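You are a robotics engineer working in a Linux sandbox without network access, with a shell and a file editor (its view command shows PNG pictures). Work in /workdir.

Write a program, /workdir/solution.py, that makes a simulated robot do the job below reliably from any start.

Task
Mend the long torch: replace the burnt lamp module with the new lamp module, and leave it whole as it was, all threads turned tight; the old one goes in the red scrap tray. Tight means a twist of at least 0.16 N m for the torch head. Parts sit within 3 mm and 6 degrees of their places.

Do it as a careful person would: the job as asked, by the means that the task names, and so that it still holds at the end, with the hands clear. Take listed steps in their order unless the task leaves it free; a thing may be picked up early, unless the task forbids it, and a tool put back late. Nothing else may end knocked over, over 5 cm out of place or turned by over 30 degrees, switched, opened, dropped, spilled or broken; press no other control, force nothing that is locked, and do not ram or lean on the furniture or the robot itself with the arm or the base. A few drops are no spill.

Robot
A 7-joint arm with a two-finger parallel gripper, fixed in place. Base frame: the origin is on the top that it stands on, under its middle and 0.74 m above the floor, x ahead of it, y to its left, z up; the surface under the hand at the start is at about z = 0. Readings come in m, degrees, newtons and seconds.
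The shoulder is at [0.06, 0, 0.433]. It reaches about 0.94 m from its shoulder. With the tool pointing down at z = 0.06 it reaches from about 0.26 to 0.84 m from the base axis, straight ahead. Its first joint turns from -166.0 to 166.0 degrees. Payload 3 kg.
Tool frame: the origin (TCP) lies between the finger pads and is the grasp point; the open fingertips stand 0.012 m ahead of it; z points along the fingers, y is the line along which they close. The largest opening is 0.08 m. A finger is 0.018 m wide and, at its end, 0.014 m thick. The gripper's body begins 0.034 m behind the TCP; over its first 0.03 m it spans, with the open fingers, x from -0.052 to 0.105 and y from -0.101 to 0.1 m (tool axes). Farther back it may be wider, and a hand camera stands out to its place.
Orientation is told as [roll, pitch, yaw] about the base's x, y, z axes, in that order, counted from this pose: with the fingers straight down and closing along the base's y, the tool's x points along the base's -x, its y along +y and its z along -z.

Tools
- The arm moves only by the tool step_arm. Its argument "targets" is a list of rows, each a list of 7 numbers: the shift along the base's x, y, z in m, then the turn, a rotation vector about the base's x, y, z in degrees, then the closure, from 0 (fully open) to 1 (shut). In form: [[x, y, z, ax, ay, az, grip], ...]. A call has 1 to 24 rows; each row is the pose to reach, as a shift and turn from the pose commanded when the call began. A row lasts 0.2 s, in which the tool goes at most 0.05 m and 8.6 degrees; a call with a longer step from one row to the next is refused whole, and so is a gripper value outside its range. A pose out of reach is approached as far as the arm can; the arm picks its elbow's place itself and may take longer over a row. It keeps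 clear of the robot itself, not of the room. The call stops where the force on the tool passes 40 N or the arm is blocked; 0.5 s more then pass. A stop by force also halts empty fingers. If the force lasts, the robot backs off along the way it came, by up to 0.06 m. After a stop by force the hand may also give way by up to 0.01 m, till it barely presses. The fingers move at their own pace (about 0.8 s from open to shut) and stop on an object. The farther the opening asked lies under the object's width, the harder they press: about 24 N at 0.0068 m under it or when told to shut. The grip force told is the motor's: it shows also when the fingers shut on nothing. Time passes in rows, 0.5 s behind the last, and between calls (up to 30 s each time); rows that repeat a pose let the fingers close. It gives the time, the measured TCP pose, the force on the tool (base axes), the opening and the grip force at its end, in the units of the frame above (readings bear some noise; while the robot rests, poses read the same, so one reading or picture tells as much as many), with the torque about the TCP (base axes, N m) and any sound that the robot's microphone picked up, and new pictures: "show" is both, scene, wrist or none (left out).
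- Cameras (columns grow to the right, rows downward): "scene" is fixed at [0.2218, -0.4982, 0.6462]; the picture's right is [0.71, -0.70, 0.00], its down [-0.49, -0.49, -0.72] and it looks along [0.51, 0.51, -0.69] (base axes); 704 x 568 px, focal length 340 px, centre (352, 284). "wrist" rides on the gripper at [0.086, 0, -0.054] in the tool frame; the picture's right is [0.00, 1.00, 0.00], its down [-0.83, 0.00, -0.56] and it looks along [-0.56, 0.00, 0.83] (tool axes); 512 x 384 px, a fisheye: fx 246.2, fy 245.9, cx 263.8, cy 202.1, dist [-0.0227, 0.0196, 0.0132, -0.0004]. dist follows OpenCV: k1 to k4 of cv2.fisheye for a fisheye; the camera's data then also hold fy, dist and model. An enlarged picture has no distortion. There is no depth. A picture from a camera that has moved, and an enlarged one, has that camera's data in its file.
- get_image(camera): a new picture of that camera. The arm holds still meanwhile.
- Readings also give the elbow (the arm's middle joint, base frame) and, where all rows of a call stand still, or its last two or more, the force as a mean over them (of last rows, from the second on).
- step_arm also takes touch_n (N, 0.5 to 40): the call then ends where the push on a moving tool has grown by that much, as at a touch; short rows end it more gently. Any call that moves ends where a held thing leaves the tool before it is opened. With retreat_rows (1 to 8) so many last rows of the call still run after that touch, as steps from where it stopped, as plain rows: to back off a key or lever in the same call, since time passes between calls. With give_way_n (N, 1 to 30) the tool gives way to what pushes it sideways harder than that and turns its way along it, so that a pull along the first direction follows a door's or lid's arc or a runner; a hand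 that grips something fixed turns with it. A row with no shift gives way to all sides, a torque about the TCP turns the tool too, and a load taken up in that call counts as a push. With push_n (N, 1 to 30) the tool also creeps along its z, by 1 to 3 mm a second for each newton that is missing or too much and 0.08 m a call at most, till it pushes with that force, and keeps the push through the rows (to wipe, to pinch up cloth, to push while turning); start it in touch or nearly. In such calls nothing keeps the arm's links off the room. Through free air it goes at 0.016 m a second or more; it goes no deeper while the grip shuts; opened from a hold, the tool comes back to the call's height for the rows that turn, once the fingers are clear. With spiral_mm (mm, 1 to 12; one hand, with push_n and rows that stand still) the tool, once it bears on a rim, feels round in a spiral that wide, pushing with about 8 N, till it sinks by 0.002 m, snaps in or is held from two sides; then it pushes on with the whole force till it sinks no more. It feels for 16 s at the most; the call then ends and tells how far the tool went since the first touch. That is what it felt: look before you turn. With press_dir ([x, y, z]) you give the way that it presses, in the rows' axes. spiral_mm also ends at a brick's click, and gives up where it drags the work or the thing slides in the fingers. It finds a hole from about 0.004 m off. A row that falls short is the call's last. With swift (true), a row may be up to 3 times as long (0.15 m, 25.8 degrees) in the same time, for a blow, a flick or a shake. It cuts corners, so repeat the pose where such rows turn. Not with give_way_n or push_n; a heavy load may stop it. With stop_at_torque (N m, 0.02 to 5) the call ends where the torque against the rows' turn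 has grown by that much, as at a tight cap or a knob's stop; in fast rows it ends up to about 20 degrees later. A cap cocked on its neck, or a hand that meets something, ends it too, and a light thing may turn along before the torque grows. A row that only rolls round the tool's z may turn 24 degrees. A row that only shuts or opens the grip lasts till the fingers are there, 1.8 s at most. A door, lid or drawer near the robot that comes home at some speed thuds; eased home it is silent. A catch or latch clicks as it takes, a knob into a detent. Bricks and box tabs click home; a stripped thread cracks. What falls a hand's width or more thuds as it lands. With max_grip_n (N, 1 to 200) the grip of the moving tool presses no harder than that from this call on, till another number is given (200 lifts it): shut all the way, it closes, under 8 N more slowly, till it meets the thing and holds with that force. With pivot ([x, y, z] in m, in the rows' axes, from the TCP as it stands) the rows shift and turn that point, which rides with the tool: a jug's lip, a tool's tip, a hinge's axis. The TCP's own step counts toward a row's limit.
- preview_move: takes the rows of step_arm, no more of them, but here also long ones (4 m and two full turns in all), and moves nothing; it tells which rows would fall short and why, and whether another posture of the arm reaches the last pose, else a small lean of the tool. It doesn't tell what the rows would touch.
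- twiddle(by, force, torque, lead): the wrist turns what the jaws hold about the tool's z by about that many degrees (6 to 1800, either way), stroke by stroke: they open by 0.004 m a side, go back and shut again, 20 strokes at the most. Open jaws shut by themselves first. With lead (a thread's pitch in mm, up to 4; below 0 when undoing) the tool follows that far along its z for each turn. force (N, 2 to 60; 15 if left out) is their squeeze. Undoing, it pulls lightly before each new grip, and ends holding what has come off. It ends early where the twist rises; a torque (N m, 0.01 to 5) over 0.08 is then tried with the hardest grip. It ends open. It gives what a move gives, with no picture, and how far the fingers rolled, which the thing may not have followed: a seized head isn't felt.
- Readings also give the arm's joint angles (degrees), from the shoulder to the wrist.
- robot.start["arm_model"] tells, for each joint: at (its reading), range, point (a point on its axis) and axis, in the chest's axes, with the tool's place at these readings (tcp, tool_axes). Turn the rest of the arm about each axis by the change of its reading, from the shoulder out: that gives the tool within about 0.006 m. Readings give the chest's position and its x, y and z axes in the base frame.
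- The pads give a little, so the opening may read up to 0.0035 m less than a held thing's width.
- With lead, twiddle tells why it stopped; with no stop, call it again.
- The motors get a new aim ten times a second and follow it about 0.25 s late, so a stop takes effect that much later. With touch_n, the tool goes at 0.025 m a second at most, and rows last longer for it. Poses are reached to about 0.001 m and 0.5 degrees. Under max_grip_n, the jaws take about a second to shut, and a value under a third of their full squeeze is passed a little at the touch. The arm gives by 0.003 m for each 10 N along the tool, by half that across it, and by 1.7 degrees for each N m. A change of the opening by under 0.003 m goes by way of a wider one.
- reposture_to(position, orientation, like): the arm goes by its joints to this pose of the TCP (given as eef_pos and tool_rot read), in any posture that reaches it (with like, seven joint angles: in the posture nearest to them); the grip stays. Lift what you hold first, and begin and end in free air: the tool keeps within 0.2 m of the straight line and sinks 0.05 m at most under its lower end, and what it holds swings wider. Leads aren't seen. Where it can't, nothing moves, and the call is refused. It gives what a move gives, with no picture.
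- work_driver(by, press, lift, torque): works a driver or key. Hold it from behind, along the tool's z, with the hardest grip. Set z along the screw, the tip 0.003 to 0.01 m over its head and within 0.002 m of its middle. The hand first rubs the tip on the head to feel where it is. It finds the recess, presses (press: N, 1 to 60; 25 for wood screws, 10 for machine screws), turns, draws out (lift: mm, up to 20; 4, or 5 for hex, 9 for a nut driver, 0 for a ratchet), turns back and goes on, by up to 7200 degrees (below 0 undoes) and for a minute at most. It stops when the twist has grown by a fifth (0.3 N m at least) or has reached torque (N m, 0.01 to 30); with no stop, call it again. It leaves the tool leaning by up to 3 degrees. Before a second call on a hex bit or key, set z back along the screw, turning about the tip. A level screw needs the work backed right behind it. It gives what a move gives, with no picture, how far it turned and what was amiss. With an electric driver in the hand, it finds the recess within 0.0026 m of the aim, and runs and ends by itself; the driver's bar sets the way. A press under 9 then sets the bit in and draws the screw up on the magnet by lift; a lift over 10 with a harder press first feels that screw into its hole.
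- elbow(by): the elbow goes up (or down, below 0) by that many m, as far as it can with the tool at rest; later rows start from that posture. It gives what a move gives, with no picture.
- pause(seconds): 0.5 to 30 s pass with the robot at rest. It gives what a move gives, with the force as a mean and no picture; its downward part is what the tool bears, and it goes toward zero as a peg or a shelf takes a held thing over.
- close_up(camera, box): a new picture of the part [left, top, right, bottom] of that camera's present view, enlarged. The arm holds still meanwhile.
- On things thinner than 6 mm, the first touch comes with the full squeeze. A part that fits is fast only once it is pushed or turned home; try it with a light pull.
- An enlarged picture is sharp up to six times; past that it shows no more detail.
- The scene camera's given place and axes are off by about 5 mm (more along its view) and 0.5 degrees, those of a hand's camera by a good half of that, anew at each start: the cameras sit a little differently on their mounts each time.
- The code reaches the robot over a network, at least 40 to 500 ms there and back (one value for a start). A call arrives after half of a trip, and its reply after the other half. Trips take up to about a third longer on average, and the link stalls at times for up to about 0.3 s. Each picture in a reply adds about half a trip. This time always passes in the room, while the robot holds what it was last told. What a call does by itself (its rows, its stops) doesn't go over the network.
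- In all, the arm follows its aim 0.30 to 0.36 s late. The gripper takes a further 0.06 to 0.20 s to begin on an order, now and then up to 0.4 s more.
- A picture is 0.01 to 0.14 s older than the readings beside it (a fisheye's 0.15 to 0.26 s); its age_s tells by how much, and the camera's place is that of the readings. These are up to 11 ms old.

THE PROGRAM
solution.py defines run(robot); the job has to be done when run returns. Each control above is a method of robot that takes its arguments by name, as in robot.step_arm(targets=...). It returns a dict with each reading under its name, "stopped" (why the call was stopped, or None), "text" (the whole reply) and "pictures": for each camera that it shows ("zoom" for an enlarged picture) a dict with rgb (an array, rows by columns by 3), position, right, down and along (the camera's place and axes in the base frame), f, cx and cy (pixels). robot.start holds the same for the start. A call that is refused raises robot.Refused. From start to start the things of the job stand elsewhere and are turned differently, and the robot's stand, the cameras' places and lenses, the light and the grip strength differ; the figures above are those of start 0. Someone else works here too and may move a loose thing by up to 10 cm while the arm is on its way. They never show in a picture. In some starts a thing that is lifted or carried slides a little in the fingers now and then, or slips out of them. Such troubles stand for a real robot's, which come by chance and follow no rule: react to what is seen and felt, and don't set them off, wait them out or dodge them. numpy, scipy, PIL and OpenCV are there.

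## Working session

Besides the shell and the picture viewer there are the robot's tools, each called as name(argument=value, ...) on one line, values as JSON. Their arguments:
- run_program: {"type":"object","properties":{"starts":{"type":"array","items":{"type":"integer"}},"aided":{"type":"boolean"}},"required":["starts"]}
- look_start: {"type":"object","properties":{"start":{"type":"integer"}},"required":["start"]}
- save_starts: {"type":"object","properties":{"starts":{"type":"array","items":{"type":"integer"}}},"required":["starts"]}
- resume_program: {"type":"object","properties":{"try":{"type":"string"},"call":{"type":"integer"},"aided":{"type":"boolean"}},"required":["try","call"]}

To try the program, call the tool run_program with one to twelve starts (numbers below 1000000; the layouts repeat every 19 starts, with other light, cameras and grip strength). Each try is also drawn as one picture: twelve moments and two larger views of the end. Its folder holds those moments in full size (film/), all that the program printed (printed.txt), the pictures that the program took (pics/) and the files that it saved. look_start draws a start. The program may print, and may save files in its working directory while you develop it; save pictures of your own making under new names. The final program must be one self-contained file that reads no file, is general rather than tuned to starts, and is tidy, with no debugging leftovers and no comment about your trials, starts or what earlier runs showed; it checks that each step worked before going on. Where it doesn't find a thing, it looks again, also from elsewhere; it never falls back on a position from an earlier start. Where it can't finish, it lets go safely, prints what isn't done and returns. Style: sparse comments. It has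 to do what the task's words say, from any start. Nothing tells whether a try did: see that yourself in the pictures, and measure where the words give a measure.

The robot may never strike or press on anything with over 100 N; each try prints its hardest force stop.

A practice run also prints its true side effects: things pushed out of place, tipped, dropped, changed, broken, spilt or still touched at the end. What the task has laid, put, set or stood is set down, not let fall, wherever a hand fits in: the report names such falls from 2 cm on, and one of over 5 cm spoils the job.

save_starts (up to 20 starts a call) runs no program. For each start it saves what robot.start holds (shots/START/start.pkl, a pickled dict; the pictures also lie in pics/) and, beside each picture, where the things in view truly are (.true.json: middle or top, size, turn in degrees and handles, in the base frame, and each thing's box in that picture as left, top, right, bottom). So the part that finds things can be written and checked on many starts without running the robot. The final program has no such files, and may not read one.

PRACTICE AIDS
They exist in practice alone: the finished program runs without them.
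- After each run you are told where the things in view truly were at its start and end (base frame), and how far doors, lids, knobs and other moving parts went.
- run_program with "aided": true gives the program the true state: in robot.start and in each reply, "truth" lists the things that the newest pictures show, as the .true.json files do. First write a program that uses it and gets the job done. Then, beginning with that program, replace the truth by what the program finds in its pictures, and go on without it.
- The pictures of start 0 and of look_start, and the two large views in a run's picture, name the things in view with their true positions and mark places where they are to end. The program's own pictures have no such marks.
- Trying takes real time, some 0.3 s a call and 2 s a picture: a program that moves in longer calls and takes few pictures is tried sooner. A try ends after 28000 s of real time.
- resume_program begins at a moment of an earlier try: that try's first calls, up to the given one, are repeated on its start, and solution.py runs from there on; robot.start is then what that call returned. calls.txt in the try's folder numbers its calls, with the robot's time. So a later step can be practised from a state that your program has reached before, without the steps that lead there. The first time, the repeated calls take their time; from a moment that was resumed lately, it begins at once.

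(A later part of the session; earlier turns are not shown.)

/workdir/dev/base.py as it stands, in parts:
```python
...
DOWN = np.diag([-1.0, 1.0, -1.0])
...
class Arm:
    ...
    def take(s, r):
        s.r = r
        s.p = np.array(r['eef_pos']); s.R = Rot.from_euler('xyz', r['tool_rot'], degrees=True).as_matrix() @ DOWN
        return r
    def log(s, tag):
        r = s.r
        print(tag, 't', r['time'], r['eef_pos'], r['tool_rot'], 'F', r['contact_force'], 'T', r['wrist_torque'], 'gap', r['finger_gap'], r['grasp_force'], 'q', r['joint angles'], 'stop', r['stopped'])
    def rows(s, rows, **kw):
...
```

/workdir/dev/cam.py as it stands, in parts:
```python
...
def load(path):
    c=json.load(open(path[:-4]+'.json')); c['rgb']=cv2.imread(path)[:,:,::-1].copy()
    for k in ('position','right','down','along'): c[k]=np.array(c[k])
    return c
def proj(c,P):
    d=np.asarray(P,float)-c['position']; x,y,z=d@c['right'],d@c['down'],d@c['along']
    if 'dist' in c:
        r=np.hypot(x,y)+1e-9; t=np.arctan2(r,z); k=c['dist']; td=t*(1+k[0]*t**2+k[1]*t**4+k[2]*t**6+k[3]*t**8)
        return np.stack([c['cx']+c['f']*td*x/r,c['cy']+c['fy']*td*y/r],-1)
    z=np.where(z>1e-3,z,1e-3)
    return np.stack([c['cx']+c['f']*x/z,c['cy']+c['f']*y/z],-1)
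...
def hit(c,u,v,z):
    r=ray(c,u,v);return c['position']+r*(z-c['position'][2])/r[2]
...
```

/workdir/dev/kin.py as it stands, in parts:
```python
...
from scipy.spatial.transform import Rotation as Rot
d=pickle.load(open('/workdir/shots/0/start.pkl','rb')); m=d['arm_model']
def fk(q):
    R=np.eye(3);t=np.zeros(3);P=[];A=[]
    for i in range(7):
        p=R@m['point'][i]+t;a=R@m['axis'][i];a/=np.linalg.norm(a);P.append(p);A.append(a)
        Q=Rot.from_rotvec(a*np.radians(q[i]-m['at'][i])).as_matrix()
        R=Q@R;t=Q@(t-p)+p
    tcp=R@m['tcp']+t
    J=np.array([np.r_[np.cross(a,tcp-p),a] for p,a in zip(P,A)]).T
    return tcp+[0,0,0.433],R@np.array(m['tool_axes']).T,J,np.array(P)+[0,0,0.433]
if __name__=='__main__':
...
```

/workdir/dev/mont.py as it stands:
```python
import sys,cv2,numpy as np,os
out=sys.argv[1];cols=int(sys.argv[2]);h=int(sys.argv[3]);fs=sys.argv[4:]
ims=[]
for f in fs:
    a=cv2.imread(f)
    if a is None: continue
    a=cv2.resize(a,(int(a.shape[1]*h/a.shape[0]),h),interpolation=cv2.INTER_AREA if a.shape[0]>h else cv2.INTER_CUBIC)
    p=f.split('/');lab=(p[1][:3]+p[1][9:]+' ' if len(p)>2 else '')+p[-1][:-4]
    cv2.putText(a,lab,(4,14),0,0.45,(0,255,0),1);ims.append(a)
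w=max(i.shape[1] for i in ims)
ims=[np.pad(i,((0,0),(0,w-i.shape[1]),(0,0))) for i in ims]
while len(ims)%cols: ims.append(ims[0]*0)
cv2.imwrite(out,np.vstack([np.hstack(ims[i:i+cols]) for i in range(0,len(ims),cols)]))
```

run_program(starts=[9], aided=true)

```text
start 9: the program ran to its end; ended at 52 s after 25 calls; force stops 0; side effects: none; picture: runs/006_start9/film.png
truly, at the start (base frame, m): lamp module middle [0.456, 0.301, 0.012], turned 18.0 degrees; reflector middle [0.384, 0.22, 0.146], turned 0.0 degrees; torch head middle [0.384, 0.22, 0.14], turned 0.0 degrees; burnt lamp module middle [0.384, 0.22, 0.128], turned 0.0 degrees; scrap tray top [0.53, 0.142, 0.004], turned 147.0 degrees; long torch body middle [0.384, 0.22, 0.066], turned 0.0 degrees; red scrap tray middle [0.53, 0.142, 0.011], turned 147.0 degrees; leaflet middle [0.35, 0.461, 0.133], turned 1.0 degrees
truly, at the end (base frame, m): lamp module middle [0.456, 0.301, 0.012], turned 18.0 degrees; reflector middle [0.384, 0.218, 0.146], turned 0.0 degrees; torch head middle [0.384, 0.219, 0.14], turned 0.0 degrees; scrap tray top [0.53, 0.142, 0.004], turned 147.0 degrees; long torch body middle [0.384, 0.219, 0.066], turned 0.0 degrees; red scrap tray middle [0.53, 0.142, 0.011], turned 147.0 degrees; leaflet middle [0.35, 0.461, 0.133], turned 1.0 degrees
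0.04, 0.03] gap 0.0802 0.0 q [161.5, 15.1, -152.6, 155.8, 11.0, 38.1, -1.0] stop None
turned t 20.4 [0.4497, 0.0503, 0.2016] [0.1, 0.2, 150.1] F [0.3, -0.1, 0.5] T [0.0, 0.0, -0.02] gap 0.0802 0.0 q [134.6, -5.4, -129.9, 157.2, -12.9, 19.7, -133.4] stop None
elbow t 21.6 [0.4496, 0.0502, 0.2016] [0.1, 0.2, 149.9] F [0.4, 0.0, 0.0] T [0.01, 0.03, 0.01] gap 0.0802 0.0 q [134.6, -5.3, -130.0, 157.2, -12.8, 19.8, -133.4] stop None
.8, -133.4]
elbow: [0.1601, -0.0132, 0.7413]
out of reach, approached as far as the arm can: row 1
chest position: [0.0001, 0.0, 0.4328]
chest axes: [[1.0, 0.0, 0.0], [0.0, 1.0, 0.0], [0.0, 0.0, 1.0]]
turned back t 25.4 [0.4505, 0.0496, 0.2006] [-0.1, -0.1, 30.0] F [-1.1, 0.1, -1.0] T [-0.04, 0.03, -0.03] gap 0.0802 0.0 q [138.9, -5.3, -134.2, 157.2, -11.7, 19.4, -14.3] stop None
reposture t 30.1 [0.4507, 0.0497, 0.2007] [-0.2, 0.0, 30.2] F [0.0, 0.2, 0.9] T [0.01, 0.0, 0.01] gap 0.0802 0.1 q [9.8, 3.6, -2.4, 157.3, 0.0, 19.1, -22.8] stop None
_force: 0.1
joint angles: [9.8, 3.6, -2.4, 157.3, 0.0, 19.1, -22.8]
elbow: [0.1606, 0.017, 0.7407]
chest position: [0.0001, 0.0, 0.4328]
chest axes: [[1.0, 0.0, 0.0], [0.0, 1.0, 0.0], [0.0, 0.0, 1.0]]
reposture t 32.4 [0.3836, 0.0999, 0.2499] [0.1, -0.2, 90.0] F [-0.3, -0.7, -0.1] T [0.03, 0.0, 0.01] gap 0.0802 0.0 q [18.2, -14.6, -1.3, 167.1, -0.3, 27.5, -72.8] stop None
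: 0.0
joint angles: [18.2, -14.6, -1.3, 167.1, -0.3, 27.5, -72.8]
elbow: [0.0614, -0.0009, 0.7585]
chest position: [0.0001, 0.0, 0.4328]
chest axes: [[1.0, 0.0, 0.0], [0.0, 1.0, 0.0], [0.0, 0.0, 1.0]]
touch t 38.2 [0.3837, 0.1486, 0.1099] [0.3, -0.4, 89.8] F [0.1, -2.6, -0.5] T [0.11, 0.0, -0.02] gap 0.0802 0.1 q [22.9, 20.2, 1.3, 159.9, -0.5, 0.0, -65.2] stop stopped in row 13: the force on the tool changed by as much as was asked; the commanded pose now lies on the row's line, as far along as the tool got
touch t 44.4 [0.3836, 0.1465, 0.0795] [-0.2, -0.1, 90.3] F [0.0, -0.5, -0.9] T [0.05, -0.03, -0.01] gap 0.0802 0.1 q [24.3, 27.3, -0.3, 157.7, -1.3, -5.2, -65.0] stop stopped in row 11: the force on the tool changed by as much as was asked; the commanded pose now lies on the row's line, as far along as the tool got
touch t 50.6 [0.3833, 0.1461, 0.0497] [-0.1, -0.1, 90.3] F [-0.4, 0.0, 0.6] T [0.01, 0.02, 0.03] gap 0.0802 0.0 q [24.2, 34.0, -0.3, 155.0, -1.8, -9.2, -64.6] stop stopped in row 12: the force on the tool changed by as much as was asked; the commanded pose now lies on the row's line, as far along as the tool got
```

```bash
cd /workdir; python3 dev/mont.py v/m.png 3 560 runs/006_start9/pics/*zoom.png $(ls runs/006_start9/pics/*scene.png | tail -1); cut -c1-250 runs/006_start9/printed.txt | head -12; cat runs/006_start9/calls.txt | tr '\n' ';'
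```

```text
[0.484076 0.092488 0.246052]
a t 1.8 [0.4833, 0.0927, 0.3217] [0.2, 0.3, 40.3] F [0.5, 0.2, 0.4] T [0.02, -0.01, 0.01] gap 0.0802 0.0 q [23.5, -9.9, -11.3, 147.6, -2.8, 42.6, -25.9] stop None
side t 5.5 [0.4838, 0.0927, 0.2463] [-58.1, 0.1, 47.9] F [0.4, -0.4, -0.4] T [0.01, 0.01, 0.02] gap 0.0802 0.1 q [17.9, 4.3, 9.3, 152.4, -95.0, 53.5, 62.1] stop None
side t 12.7 [0.4836, 0.0927, 0.2459] [0.2, -58.3, -42.5] F [-0.8, 0.1, 0.2] T [0.0, 0.0, -0.01] gap 0.0802 0.2 q [117.2, 59.7, -78.8, 160.6, -15.4, 1.8, 106.0] stop None
back t 15.8 [0.4506, 0.0505, 0.2982] [-0.1, 0.0, 0.4] F [0.6, -0.2, 0.5] T [-0.01, 0.04, 0.03] gap 0.0802 0.0 q [161.5, 15.1, -152.6, 155.8, 11.0, 38.1, -1.0] stop None
turned t 20.4 [0.4497, 0.0503, 0.2016] [0.1, 0.2, 150.1] F [0.3, -0.1, 0.5] T [0.0, 0.0, -0.02] gap 0.0802 0.0 q [134.6, -5.4, -129.9, 157.2, -12.9, 19.7, -133.4] stop None
elbow t 21.6 [0.4496, 0.0502, 0.2016] [0.1, 0.2, 149.9] F [0.4, 0.0, 0.0] T [0.01, 0.03, 0.01] gap 0.0802 0.0 q [134.6, -5.3, -130.0, 157.2, -12.8, 19.8, -133.4] stop None
.8, -133.4]
elbow: [0.1601, -0.0132, 0.7413]
out of reach, approached as far as the arm can: row 1
chest position: [0.0001, 0.0, 0.4328]
chest axes: [[1.0, 0.0, 0.0], [0.0, 1.0, 0.0], [0.0, 0.0, 1.0]]
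1 1.8 s step_arm;2 4.4 s step_arm;3 5.5 s step_arm;4 5.7 s close_up;5 11.6 s step_arm;6 12.7 s step_arm;7 12.9 s close_up;8 15.8 s step_arm;9 20.4 s step_arm;10 21.6 s elbow;11 25.4 s step_arm;12 30.1 s reposture_to;13 32.4 s reposture_to;14 34.0 s step_arm;15 35.0 s step_arm;16 38.2 s step_arm;17 39.4 s step_arm;18 40.4 s step_arm;19 41.5 s step_arm;20 44.4 s step_arm;21 45.6 s step_arm;22 46.6 s step_arm;23 47.7 s step_arm;24 50.6 s step_arm;25 51.8 s step_arm;
```

View /workdir/v/m.png

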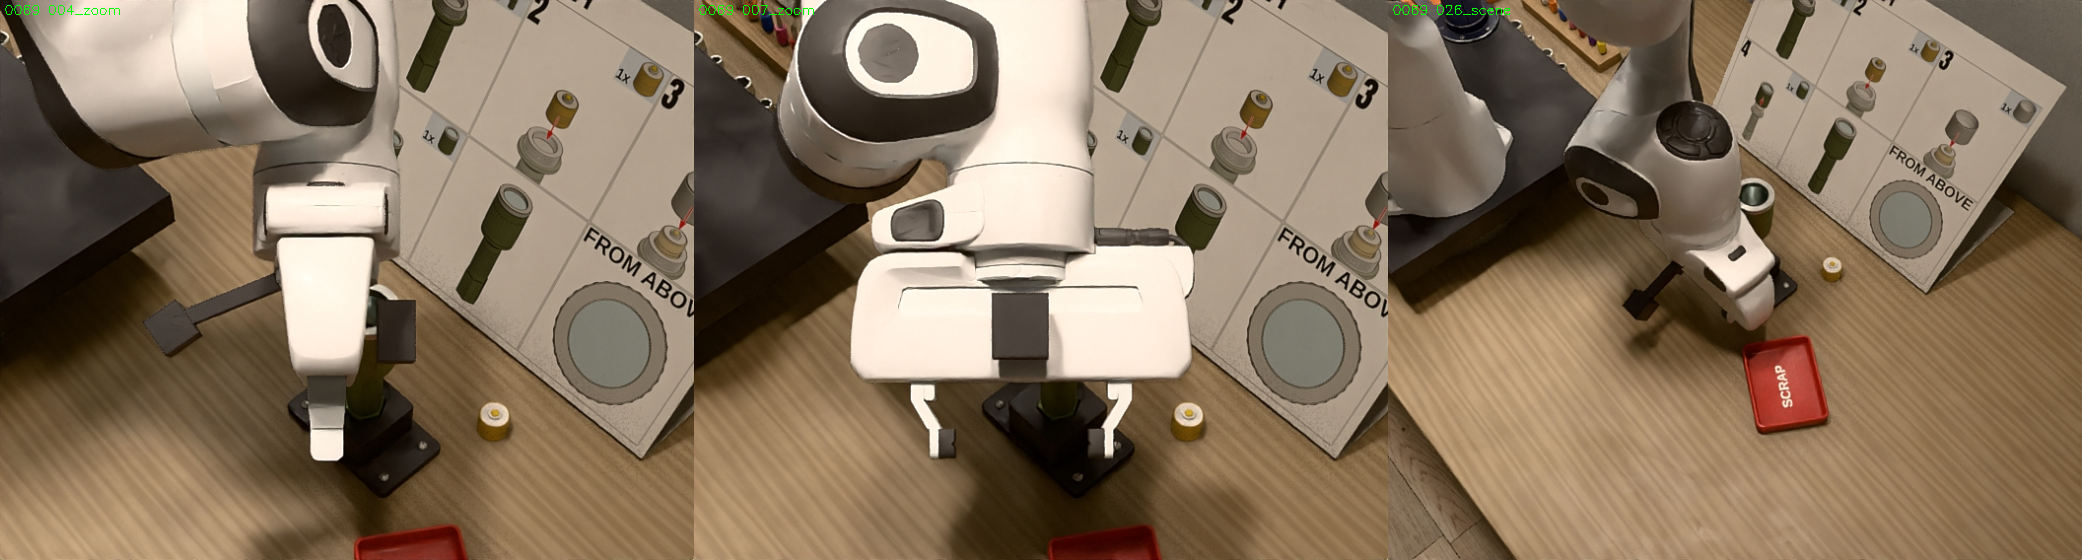

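```bash
cd /workdir; python3 - <<'EOF'
import sys;sys.path.insert(0,'/workdir/dev')
from cam import *
from base import *
out=[]
for f,p,rot,ax in (('004',[0.4838, 0.0927, 0.2463],[-58.1, 0.1, 47.9],0),('007',[0.4836, 0.0927, 0.2459],[0.2, -58.3, -42.5],1)):
    c=load(f'runs/006_start9/pics/{f}_zoom.png');R=Rot.from_euler('xyz',rot,degrees=True).as_matrix()@DOWN
    a,z=np.meshgrid(np.arange(-.18,.18,.0005),np.arange(-.27,.03,.0005))
    uv=proj(c,np.array(p)+a[...,None]*R[:,ax]+z[...,None]*R[:,2]).astype(np.float32)
    im=cv2.remap(c['rgb'],uv[...,0],uv[...,1],1)[:,:,::-1].copy()
    for k in range(-16,18,2):
        im[::3,int((k/100+.18)*2000)]=(0,255,0);cv2.putText(im,str(k),(int((k/100+.18)*2000)-8,595),0,.4,(0,255,255))
    for k in range(-26,3,2):
        im[int((k/100+.27)*2000),::3]=(0,255,0);cv2.putText(im,str(k),(0,int((k/100+.27)*2000)),0,.4,(0,255,255))
    out.append(im)
cv2.imwrite('v/m.png',np.hstack(out))
EOF
```

```text
(no output)
```

View /workdir/v/m.png

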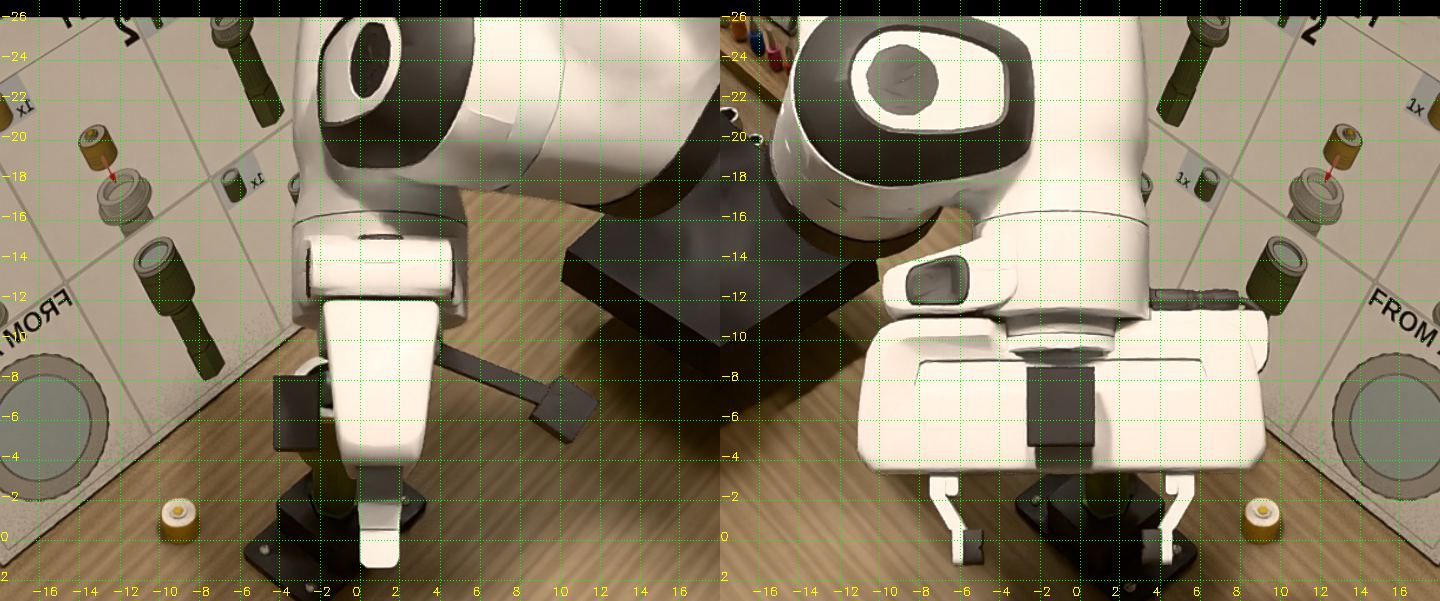

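```bash
cd /workdir; cat > dev/a_core.py <<'EOF'
"""Replaces the burnt lamp module of the long torch."""
import math
from dataclasses import dataclass

import cv2
import numpy as np
from scipy.optimize import least_squares, minimize
from scipy.spatial.transform import Rotation

UP = np.array([0.0, 0.0, 1.0])
TOOL_DOWN = np.diag([-1.0, 1.0, -1.0])
MAX_GAP = 0.08

NECK_TOP = 0.124
THREAD_PITCH = 0.0015
THREAD_TURN = 1150
TIGHT_TORQUE = 0.26
TRAY_SIZE = (0.110, 0.085, 0.022)
TRAY_FLOOR = 0.004
LEAFLET_WIDTH, LEAFLET_RUN, LEAFLET_HEIGHT = 0.42, 0.145, 0.265


@dataclass(frozen=True)
class Part:
    """A cylinder; seat is the height of its foot in the torch, grasp that of the TCP over its foot."""
    name: str
    radius: float
    height: float
    seat: float
    grasp: float
    circles: tuple


HEAD = Part("torch head", 0.0245, 0.055, 0.112, 0.036, ((0.0172, 0.055),))
REFLECTOR = Part("reflector", 0.019, 0.028, 0.132, 0.017, ())
OLD_LAMP = Part("burnt lamp module", 0.013, 0.020, 0.116, 0.0215, ())
NEW_LAMP = Part("new lamp module", 0.013, 0.020, 0.116, 0.0215, ((0.003, 0.023),))


@dataclass
class Pose:
    """Where a part is: its middle, and its axis from foot to top."""
    centre: np.ndarray
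    axis: np.ndarray


class Failure(Exception):
    pass


def unit(v):
    return v / np.maximum(np.linalg.norm(v, axis=-1, keepdims=True), 1e-12)


def at(xy, z):
    return np.array([xy[0], xy[1], z])


def heading(degrees):
    return np.array([math.cos(math.radians(degrees)), math.sin(math.radians(degrees)), 0.0])


def bearing(v):
    return math.degrees(math.atan2(v[1], v[0]))


def wrap(degrees, middle=0.0):
    return (degrees - middle + 180) % 360 - 180 + middle


def tool_axes(yaw, lean=0.0):
    """The tool pointing down; a positive lean raises its camera side."""
    return Rotation.from_euler("yz", [lean, yaw], degrees=True).as_matrix() @ TOOL_DOWN


# ---------------------------------------------------------------- room for the hand

def box_points(low, high, step=0.011):
    axes = [np.linspace(a, b, math.ceil(abs(b - a) / step) + 1) for a, b in zip(low, high)]
    points = np.stack(np.meshgrid(*axes), -1).reshape(-1, 3)
    return points[(np.isclose(points, low) | np.isclose(points, high)).any(1)]


HAND_POINTS = np.vstack([box_points(*corners) for corners in (
    ((-0.022, -0.102, -0.065), (0.022, 0.102, -0.034)),
    ((-0.031, -0.102, -0.118), (0.031, 0.102, -0.065)),
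    ((-0.052, -0.017, -0.084), (-0.022, 0.017, -0.042)),
    ((0.030, -0.008, -0.100), (0.075, 0.008, -0.070)),
    ((0.075, -0.017, -0.084), (0.111, 0.017, -0.046)),
    ((-0.044, -0.030, -0.165), (0.044, 0.030, -0.110)),
    ((-0.035, -0.093, -0.150), (0.035, 0.044, -0.110)))])


def finger_points(gap):
    finger = np.vstack([box_points((-0.009, gap / 2, -0.012), (0.009, gap / 2 + 0.015, 0.012)),
                        box_points((-0.010, gap / 2 + 0.01, -0.034), (0.010, gap / 2 + 0.027, -0.012))])
    return np.vstack([finger, finger * [1, -1, 1]])


def local(points, xy, angle):
    d, along = points[..., :2] - xy[:2], heading(angle)
    return d @ along[:2], d @ [-along[1], along[0]], points[..., 2]


def outside(*excesses):
    excess = np.stack(excesses)
    return np.linalg.norm(np.maximum(excess, 0), axis=0) + np.minimum(excess.max(0), 0)


def column(xy, radius, bottom, top):
    return lambda p: outside(np.linalg.norm(p[..., :2] - xy[:2], axis=-1) - radius,
                             np.maximum(p[..., 2] - top, bottom - p[..., 2]))


def block(xy, angle, length, width, top):
    def distance(p):
        u, v, z = local(p, xy, angle)
        return outside(abs(u) - length / 2, abs(v) - width / 2, z - top)
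    return distance


def tray_walls(xy, angle):
    def distance(p):
        u, v, z = local(p, xy, angle)
        rim = outside(abs(u) - TRAY_SIZE[0] / 2, abs(v) - TRAY_SIZE[1] / 2)
        return outside(abs(rim + 0.002) - 0.002, z - TRAY_SIZE[2])
    return distance


def leaflet_wedge(xy, angle):
    def distance(p):
        u, v, z = local(p, xy, angle)
        face = (z * LEAFLET_RUN - v * LEAFLET_HEIGHT) / math.hypot(LEAFLET_RUN, LEAFLET_HEIGHT)
        return outside(abs(u) - LEAFLET_WIDTH / 2, np.maximum.reduce([face, z - LEAFLET_HEIGHT, v - 0.2]))
    return distance


ROBOT_STAND = block(np.array([-0.02, 0.03]), 0, 0.37, 0.39, 0.1)


def clearance(points, obstacles):
    return min(float(distance(points).min()) for distance in obstacles)


# ---------------------------------------------------------------- the arm

class Kinematics:
    def __init__(self, start):
        model = start["arm_model"]
        chest, axes = np.array(start["chest position"]), np.array(start["chest axes"])
        self.zero = np.array(model["at"])
        self.limits = np.array(model["range"])
        self.points = chest + np.array(model["point"]) @ axes
        self.axes = unit(np.array(model["axis"]) @ axes)
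        self.tcp = chest + np.array(model["tcp"]) @ axes
        self.tool = (np.array(model["tool_axes"]) @ axes).T
        self.shoulder = self.points[0]

    def forward(self, q):
        turn, shift, points, axes = np.eye(3), np.zeros(3), [], []
        for point, axis, angle in zip(self.points, self.axes, np.radians(q - self.zero)):
            points.append(turn @ point + shift)
            axes.append(turn @ axis)
            step = cv2.Rodrigues(axes[-1] * angle)[0]
            turn, shift = step @ turn, step @ (shift - points[-1]) + points[-1]
        return turn @ self.tcp + shift, turn @ self.tool, np.array(points), np.array(axes)

    def solve(self, position, axes, seed=None):
        """Joint angles for a pose, elbow up unless a seed says otherwise; None if out of reach."""
        if seed is None:
            swing = bearing(position - self.shoulder)
            yaw = bearing(axes[:, 1]) - 90
            seed = [swing, 15, 0, 135, 0, 30, wrap(swing - yaw, self.limits[6].mean())]
        q = np.array(seed, float)
        for _ in range(40):
            tcp, tool, points, joints = self.forward(q)
            error = np.r_[position - tcp, Rotation.from_matrix(axes @ tool.T).as_rotvec()]
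            if np.linalg.norm(error) < 2e-4:
                inside = (q > self.limits[:, 0] + 2) & (q < self.limits[:, 1] - 2)
                return q if inside.all() else None
            jacobian = np.hstack([np.cross(joints, tcp - points), joints]).T
            step = np.degrees(jacobian.T @ np.linalg.solve(jacobian @ jacobian.T + 1e-4 * np.eye(6), error))
            q += step / max(1.0, abs(step).max() / 15)
        return None

    def wrist_clearance(self, q, obstacles):
        _, _, points, _ = self.forward(q)
        centres = np.vstack([np.linspace(points[3], points[4], 6), points[6:]])
        return min(clearance(centres, obstacles), centres[:, 2].min()) - 0.07


class Arm:
    """Moves the tool, keeping track of the commanded pose."""

    def __init__(self, robot):
        self.robot = robot
        self.kinematics = Kinematics(robot.start)
        self.closure = 0.0
        self.read(robot.start)
        self.aim, self.aim_axes = self.position, self.axes

    def read(self, reply):
        self.reply = reply
        self.position = np.array(reply["eef_pos"])
        self.axes = Rotation.from_euler("xyz", reply["tool_rot"], degrees=True).as_matrix() @ TOOL_DOWN
        self.joints = np.array(reply["joint angles"])
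        self.gap = reply["finger_gap"]

    def rows(self, shifts, turns, **options):
        """Runs rows; tells whether they all ran."""
        targets = [[*map(float, shift), *map(float, turn), self.closure] for shift, turn in zip(shifts, turns)]
        self.read(self.robot.step_arm(targets=targets, **options))
        if self.reply["stopped"] or "out of reach" in self.reply["text"] or "push_n" in options:
            self.aim, self.aim_axes = self.position, self.axes
            return not self.reply["stopped"] and "push_n" in options
        self.aim = self.aim + shifts[-1]
        self.aim_axes = Rotation.from_rotvec(turns[-1], degrees=True).as_matrix() @ self.aim_axes
        return True

    def stay(self, count, **options):
        return self.rows(np.zeros((count, 3)), np.zeros((count, 3)), **options)

    def line(self, position, axes=None, step=0.025, settle=1, **options):
        axes = self.aim_axes if axes is None else axes
        while True:
            shift = position - self.aim
            turn = Rotation.from_matrix(axes @ self.aim_axes.T).as_rotvec(degrees=True)
            count = max(1, math.ceil(max(np.linalg.norm(shift) / step, np.linalg.norm(turn) / 6)))
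            shares = np.minimum(np.arange(1, count + settle + 1)[:24] / count, 1)[:, None]
            if not self.rows(shares * shift, shares * turn, **options):
                return False
            if shares[-1, 0] == 1:
                return True

    def exactly(self, position, axes):
        """Goes to a pose and takes out what the arm falls short of it."""
        if not self.line(position, axes, step=0.015, settle=3):
            return False
        for _ in range(2):
            error = position - self.position
            if np.linalg.norm(error[:2]) < 0.0004:
                break
            self.line(self.aim + np.clip(error, -0.002, 0.002), settle=2)
        return True

    def repose(self, position, axes, joints):
        angles = Rotation.from_matrix(axes @ TOOL_DOWN).as_euler("xyz", degrees=True)
        try:
            self.read(self.robot.reposture_to(position=position.tolist(), orientation=angles.tolist(),
                                              like=joints.tolist()))
        except self.robot.Refused:
            return False
        arrived = not self.reply["stopped"] and np.linalg.norm(self.position - position) < 0.005
        self.aim, self.aim_axes = (position, axes) if arrived else (self.position, self.axes)
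        return arrived

    def roll(self, degrees, rise=0.0, pace=12, **options):
        """Turns about the vertical; tells whether the turn was completed."""
        count = math.ceil(abs(degrees) / pace)
        for first in range(0, count, 24):
            shares = np.arange(1, min(24, count - first) + 1)[:, None] / count
            if not self.rows(shares * UP * rise, shares * UP * degrees, **options):
                return False
        return True

    def open(self, gap):
        self.closure = max(0.0, 1 - gap / MAX_GAP)
        self.stay(1)

    def shut(self, force):
        self.closure = 1.0
        self.stay(2, max_grip_n=force)

    def mean_force(self):
        self.read(self.robot.pause(seconds=1.0))
        return np.array(self.reply.get("mean force", self.reply["contact_force"]))

    def mean_twist(self, count=3):
        twists = []
        for _ in range(count):
            self.read(self.robot.pause(seconds=0.5))
            twists.append(self.reply["wrist_torque"][2])
        return float(np.mean(twists))
EOF
cat > dev/t_plan.py <<'EOF'
import sys,pickle,json,time
exec(open('/workdir/dev/a_core.py').read())
def truth(s):
    th={}
    for c in ['scene','wrist']:
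        for t in json.load(open(f'/workdir/shots/{s}/pics/000_{c}.true.json'))['things']: th[t['name']]=t
    return th
K=Kinematics(pickle.load(open('/workdir/shots/0/start.pkl','rb')))
for s in range(19):
    th=truth(s);T=np.array(th['torch head']['centre']);ang=th['torch head']['yaw'];M=np.array(th['lamp module']['centre'])
    obs=[column(T,.016,0,.1),column(T,.024,.098,.124),block(T,ang,.058,.058,.042),block(T,ang,.118,.069,.01),ROBOT_STAND,tray_walls(np.array(th['scrap tray']['top']),th['scrap tray']['yaw'])]
    if 'leaflet' in th:
        L=th['leaflet'];obs.append(leaflet_wedge(np.array(L['centre'])-0.0965*heading(L['yaw']+90),L['yaw']))
    res={}
    t0=time.time()
    for lean in (0,-15,15,30,40):
        best=(-1,)
        for yr in range(-110,201,10):
            R=tool_axes(bearing(M-K.shoulder)+yr,lean);p=at(M,.023)
            for tilt in (0,1):
                back=-R[:,2] if tilt else UP
                path=p+np.array([0,.015,.03,.05,.07,.1,.14])[:,None,None]*back
                hp=path+HAND_POINTS@R.T;fp=path+finger_points(.044)@R.T
                c=min(clearance(hp,obs),clearance(fp,obs),hp[...,2].min())
                if c>best[0] and K.solve(p,R) is not None: best=(round(c,3),yr,tilt)
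        res[lean]=best
    print(s,'leaflet' in th,res,round(time.time()-t0,1), K.solve(at(T,.148),tool_axes(bearing(T-K.shoulder)+45)).round())
EOF
python3 dev/t_plan.py
```

```text
0 False {0: (0.039, 40, 1), -15: (0.037, 40, 0), 15: (0.028, 60, 1), 30: (0.022, -110, 1), 40: (0.022, -110, 0)} 2.9 [ 55.  14.   0. 156.   0.  10. -45.]
1 False {0: (0.047, -10, 1), -15: (np.float64(0.039), 140, 0), 15: (np.float64(0.05), 0, 1), 30: (np.float64(0.033), 30, 1), 40: (np.float64(0.022), -90, 0)} 3.4 [ 40.  17.   0. 151.   0.  12. -45.]
2 True {0: (0.006, 80, 1), -15: (0.009, 80, 0), 15: (0.008, -100, 1), 30: (0.008, -90, 0), 40: (0.001, -100, 0)} 3.3 [ 45.   8.   0. 169.   0.   3. -45.]
3 False {0: (np.float64(0.057), 60, 1), -15: (np.float64(0.039), -100, 0), 15: (np.float64(0.05), 190, 1), 30: (np.float64(0.033), 190, 1), 40: (np.float64(0.022), -110, 0)} 4.4 [ 45.  20.   0. 145.  -0.  16. -45.]
4 True {0: (0.039, 130, 1), -15: (np.float64(0.039), 70, 0), 15: (0.043, -40, 0), 30: (np.float64(0.033), -30, 1), 40: (np.float64(0.022), -110, 0)} 3.3 [ -9.   7.   0. 172.   0.   1. -45.]
5 True {0: (0.025, 180, 1), -15: (0.008, 100, 0), 15: (0.013, 40, 0), 30: (0.01, -70, 0), 40: (0.011, -70, 1)} 3.3 [ 92.  17.   0. 150.   0.  13. -45.]
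6 False {0: (0.003, 30, 1), -15: (0.015, 70, 1), 15: (0.004, -70, 0), 30: (0.005, -70, 1), 40: (0.005, -70, 0)} 3.0 [ 41.  23.   0. 138.  -0.  19. -45.]
7 True {0: (0.048, 200, 1), -15: (np.float64(0.039), 170, 0), 15: (np.float64(0.05), 20, 1), 30: (0.033, 50, 1), 40: (np.float64(0.022), -110, 0)} 3.3 [ -6.  18.   0. 147.  -0.  14. -45.]
8 False {0: (0.032, 140, 1), -15: (np.float64(0.039), 140, 0), 15: (0.035, -50, 0), 30: (np.float64(0.033), -30, 1), 40: (np.float64(0.022), -70, 0)} 3.4 [-61.   9.   0. 167.   0.   4. -45.]
9 True {0: (0.027, 50, 1), -15: (0.003, 50, 0), 15: (0.027, 50, 0), 30: (0.014, 50, 0), 40: (0.006, -70, 1)} 3.5 [ 34.  14.   0. 156.   0.  10. -45.]
10 True {0: (0.008, 30, 1), -15: (0.002, 160, 1), 15: (0.015, 40, 0), 30: (0.014, 40, 1), 40: (0.001, 30, 0)} 3.3 [ 62.  12.   0. 161.   0.   7. -45.]
11 False {0: (-0.002, 70, 0), -15: (0.001, 200, 1), 15: (0.001, 80, 1), 30: (0.001, 80, 0), 40: (0.001, 80, 1)} 3.0 [-18.  14.   0. 157.   0.   9. -45.]
12 False {0: (0.028, 160, 1), -15: (0.025, 150, 1), 15: (0.017, -60, 0), 30: (0.014, -60, 1), 40: (0.01, 30, 0)} 3.0 [-54.  11.   0. 163.   0.   6. -45.]
13 True {0: (0.011, 50, 1), -15: (-0.005, 50, 0), 15: (0.005, 50, 0), 30: (-0.007, 40, 0), 40: (-0.012, -90, 1)} 3.4 [ 49.  17.   0. 151.   0.  12. -45.]
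14 True {0: (0.042, -30, 0), -15: (np.float64(0.039), 30, 0), 15: (0.038, 130, 1), 30: (np.float64(0.033), -110, 1), 40: (np.float64(0.022), -110, 0)} 3.0 [ 49.  17.   0. 151.   0.  12. -45.]
15 True {0: (0.003, 70, 0), -15: (0.004, 200, 0), 15: (0.008, 80, 0), 30: (0.008, 80, 0), 40: (0.001, 70, 0)} 4.3 [ 25.  39.   0. 107.  -0.  34. -45.]
16 True {0: (0.047, 0, 1), -15: (np.float64(0.039), 130, 0), 15: (np.float64(0.05), -20, 1), 30: (np.float64(0.033), 10, 1), 40: (np.float64(0.022), -80, 0)} 3.6 [-64.  12.   0. 160.   0.   8. -45.]
17 False {0: (0.047, 180, 1), -15: (0.03, 110, 1), 15: (0.033, 150, 0), 30: (0.026, 0, 0), 40: (0.019, 0, 1)} 3.0 [ 34.  14.   0. 156.   0.  10. -45.]
18 True {0: (0.043, 40, 0), -15: (0.029, 30, 0), 15: (0.029, 50, 1), 30: (0.031, -80, 1), 40: (np.float64(0.022), -90, 0)} 3.2 [ 39.  11.   0. 163.   0.   6. -45.]
```

```bash
cd /workdir; python3 - <<'EOF'
import sys;sys.path.insert(0,'/workdir/dev')
from cam import *
import math
def L(s,c='scene'): return load(f'/workdir/shots/{s}/pics/000_{c}.png')
def lf(s,pts):
    c=L(s);a,b=[hit(c,u,v,0) for u,v in pts];d=(b-a)/np.linalg.norm(b-a);m=b-0.21*d
    print(s,m.round(3),round(math.degrees(math.atan2(d[1],d[0])),1),np.linalg.norm(b-a).round(3))
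lf(6,[(352,130),(541,322)]);lf(11,[(1597-1408,826-568),(1720-1408,793-568)]);lf(12,[(187,150),(460,277)]);lf(8,[(1869-1408,195),(2010-1408,427)]);lf(1,[(940-704,417),(1084-704,260)]);lf(0,[(40,331),(172,258)])
c=load('runs/006_start9/pics/000_scene.png')
c=load('shots/14/pics/000_scene.png');T=np.array([.334,.32,0])
a,z=np.meshgrid(np.arange(-.06,.06,.0003),np.arange(.18,-.01,-.0003))
uv=proj(c,T+a[...,None]*c['right']+z[...,None]*np.array([0,0,1.])).astype(np.float32)
im=cv2.remap(c['rgb'],uv[...,0],uv[...,1],2)[:,:,::-1].copy();im=(255*(im/255.)**.6).astype(np.uint8)
for k in range(0,18): im[int((.18-k/100)/.0003),::4]=(0,255,0);cv2.putText(im,str(k),(0,int((.18-k/100)/.0003)),0,.4,(0,255,255))
for k in range(-5,6): im[::4,int((.06+k/100)/.0003)]=(0,255,0)
cv2.imwrite('v/m.png',im)
EOF
```

```text
6 [0.433 0.475 0.   ] -0.2 0.417
11 [ 0.597 -0.08   0.   ] -46.3 0.434
12 [ 0.39  -0.295  0.   ] -92.3 0.421
8 [ 0.371 -0.237  0.   ] -92.4 0.413
1 [ 0.459  0.422 -0.   ] -5.0 0.425
0 [0.183 0.407 0.   ] 7.6 0.346
```

View /workdir/v/m.png

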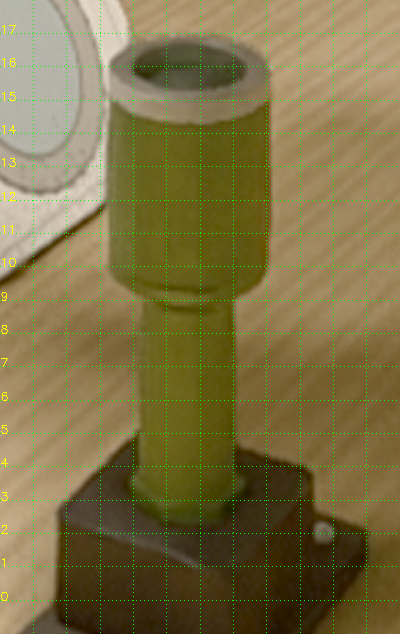

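```bash
cd /workdir; python3 - <<'EOF'
s=open('dev/a_core.py').read()
s=s.replace("""    ((-0.022, -0.102, -0.065), (0.022, 0.102, -0.034)),
    ((-0.031, -0.102, -0.118), (0.031, 0.102, -0.065)),
    ((-0.052, -0.017, -0.084), (-0.022, 0.017, -0.042)),
    ((0.030, -0.008, -0.100), (0.075, 0.008, -0.070)),
    ((0.075, -0.017, -0.084), (0.111, 0.017, -0.046)),
""","""    ((-0.022, -0.102, -0.060), (0.022, 0.102, -0.034)),
    ((-0.027, -0.102, -0.085), (0.027, 0.102, -0.060)),
    ((-0.031, -0.102, -0.115), (0.031, 0.102, -0.085)),
    ((-0.052, -0.016, -0.083), (-0.027, 0.016, -0.044)),
    ((0.030, -0.008, -0.100), (0.055, 0.008, -0.078)),
    ((0.055, -0.008, -0.088), (0.078, 0.008, -0.068)),
    ((0.076, -0.016, -0.082), (0.108, 0.016, -0.048)),
""")
open('dev/a_core.py','w').write(s)
EOF
cat > dev/layouts.py <<'EOF'
import json,numpy as np,math
def truth(s):
    th={}
    for c in ['scene','wrist']:
        for t in json.load(open(f'/workdir/shots/{s%19}/pics/000_{c}.true.json'))['things']: th[t['name']]=t
    return th
LF={6:([.433,.475],0),11:([.597,-.08],-46.3),12:([.39,-.295],-92.3),8:([.371,-.237],-92.4),1:([.459,.422],-5),0:([.183,.407],4),3:([.495,.424],-1.4),17:([.33,.35],0)}
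def leaflet(s):
    th=truth(s)
    if 'leaflet' in th:
        L=th['leaflet'];a=math.radians(L['yaw']+90);return np.array(L['centre'][:2])-0.0965*np.array([math.cos(a),math.sin(a)]),L['yaw']
    return np.array(LF[s%19][0]),LF[s%19][1]
EOF
cat > dev/t_plan.py <<'EOF'
import sys,pickle,json,time
exec(open('/workdir/dev/a_core.py').read());exec(open('/workdir/dev/layouts.py').read())
K=Kinematics(pickle.load(open('/workdir/shots/0/start.pkl','rb')))
for s in (2,6,10,11,12,13,15):
    th=truth(s);T=np.array(th['torch head']['centre']);ang=th['torch head']['yaw'];M=np.array(th['lamp module']['centre'])
    obs=[column(T,.015,0,.1),column(T,.024,.102,.113),column(T,.019,.113,.124),block(T,ang,.058,.058,.042),block(T,ang,.118,.069,.01),ROBOT_STAND,tray_walls(np.array(th['scrap tray']['top']),th['scrap tray']['yaw']),leaflet_wedge(*leaflet(s))]
    out=[]
    for lean in (-25,-18,-10,0,10,20,30,40):
        best=(-1,)
        for yr in range(-110,201,5):
            R=tool_axes(bearing(M-K.shoulder)+yr,lean);p=at(M,.023)
            for tilt in (0,1):
                back=-R[:,2] if tilt else UP
                path=p+np.array([0,.015,.03,.045,.06,.08,.1,.14])[:,None,None]*back
                hp=path+HAND_POINTS@R.T;fp=path+finger_points(.042)@R.T
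                cs=[float(o(hp).min()) for o in obs]+[hp[...,2].min(),clearance(fp,obs)+.004]
                c=min(cs)
                if c>best[0] and K.solve(p,R) is not None: best=(c,yr,tilt,int(np.argmin(cs)))
        out.append(f'{lean}:{best[0]*1000:.0f}{best[1:]}')
    print(s,' '.join(out))
EOF
python3 dev/t_plan.py
```

```text
2 -25:12(75, 0, 9) -18:13(80, 0, 9) -10:14(80, 0, 7) 0:12(75, 0, 9) 10:11(40, 0, 9) 20:13(-95, 0, 9) 30:11(-90, 0, 9) 40:3(-80, 0, 6)
6 -25:21(65, 1, 8) -18:19(65, 1, 1) -10:12(25, 1, 1) 0:4(-80, 0, 1) 10:8(-70, 0, 9) 20:10(195, 0, 9) 30:10(-70, 0, 9) 40:11(-75, 0, 9)
10 -25:2(105, 1, 9) -18:4(155, 0, 7) -10:9(160, 0, 9) 0:9(30, 0, 1) 10:18(40, 1, 1) 20:19(40, 0, 9) 30:18(40, 0, 9) 40:3(-80, 0, 9)
11 -25:4(190, 0, 9) -18:5(195, 1, 1) -10:3(175, 1, 9) 0:-2(70, 0, 1) 10:6(80, 1, 1) 20:6(85, 0, 9) 30:5(85, 0, 9) 40:3(75, 0, 1)
12 -25:18(155, 0, 6) -18:23(155, 0, 7) -10:31(140, 0, 6) 0:28(155, 0, 7) 10:22(-60, 0, 9) 20:21(-60, 0, 9) 30:16(-60, 0, 6) 40:13(35, 0, 6)
13 -25:-5(45, 0, 2) -18:-3(-5, 1, 3) -10:3(45, 0, 2) 0:14(55, 0, 1) 10:11(50, 0, 7) 20:2(45, 0, 7) 30:-7(40, 0, 7) 40:-11(-110, 0, 0)
15 -25:2(195, 0, 7) -18:7(195, 0, 9) -10:6(200, 1, 1) 0:4(70, 0, 1) 10:10(80, 0, 1) 20:10(85, 0, 9) 30:12(85, 0, 9) 40:7(70, 0, 7)
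```

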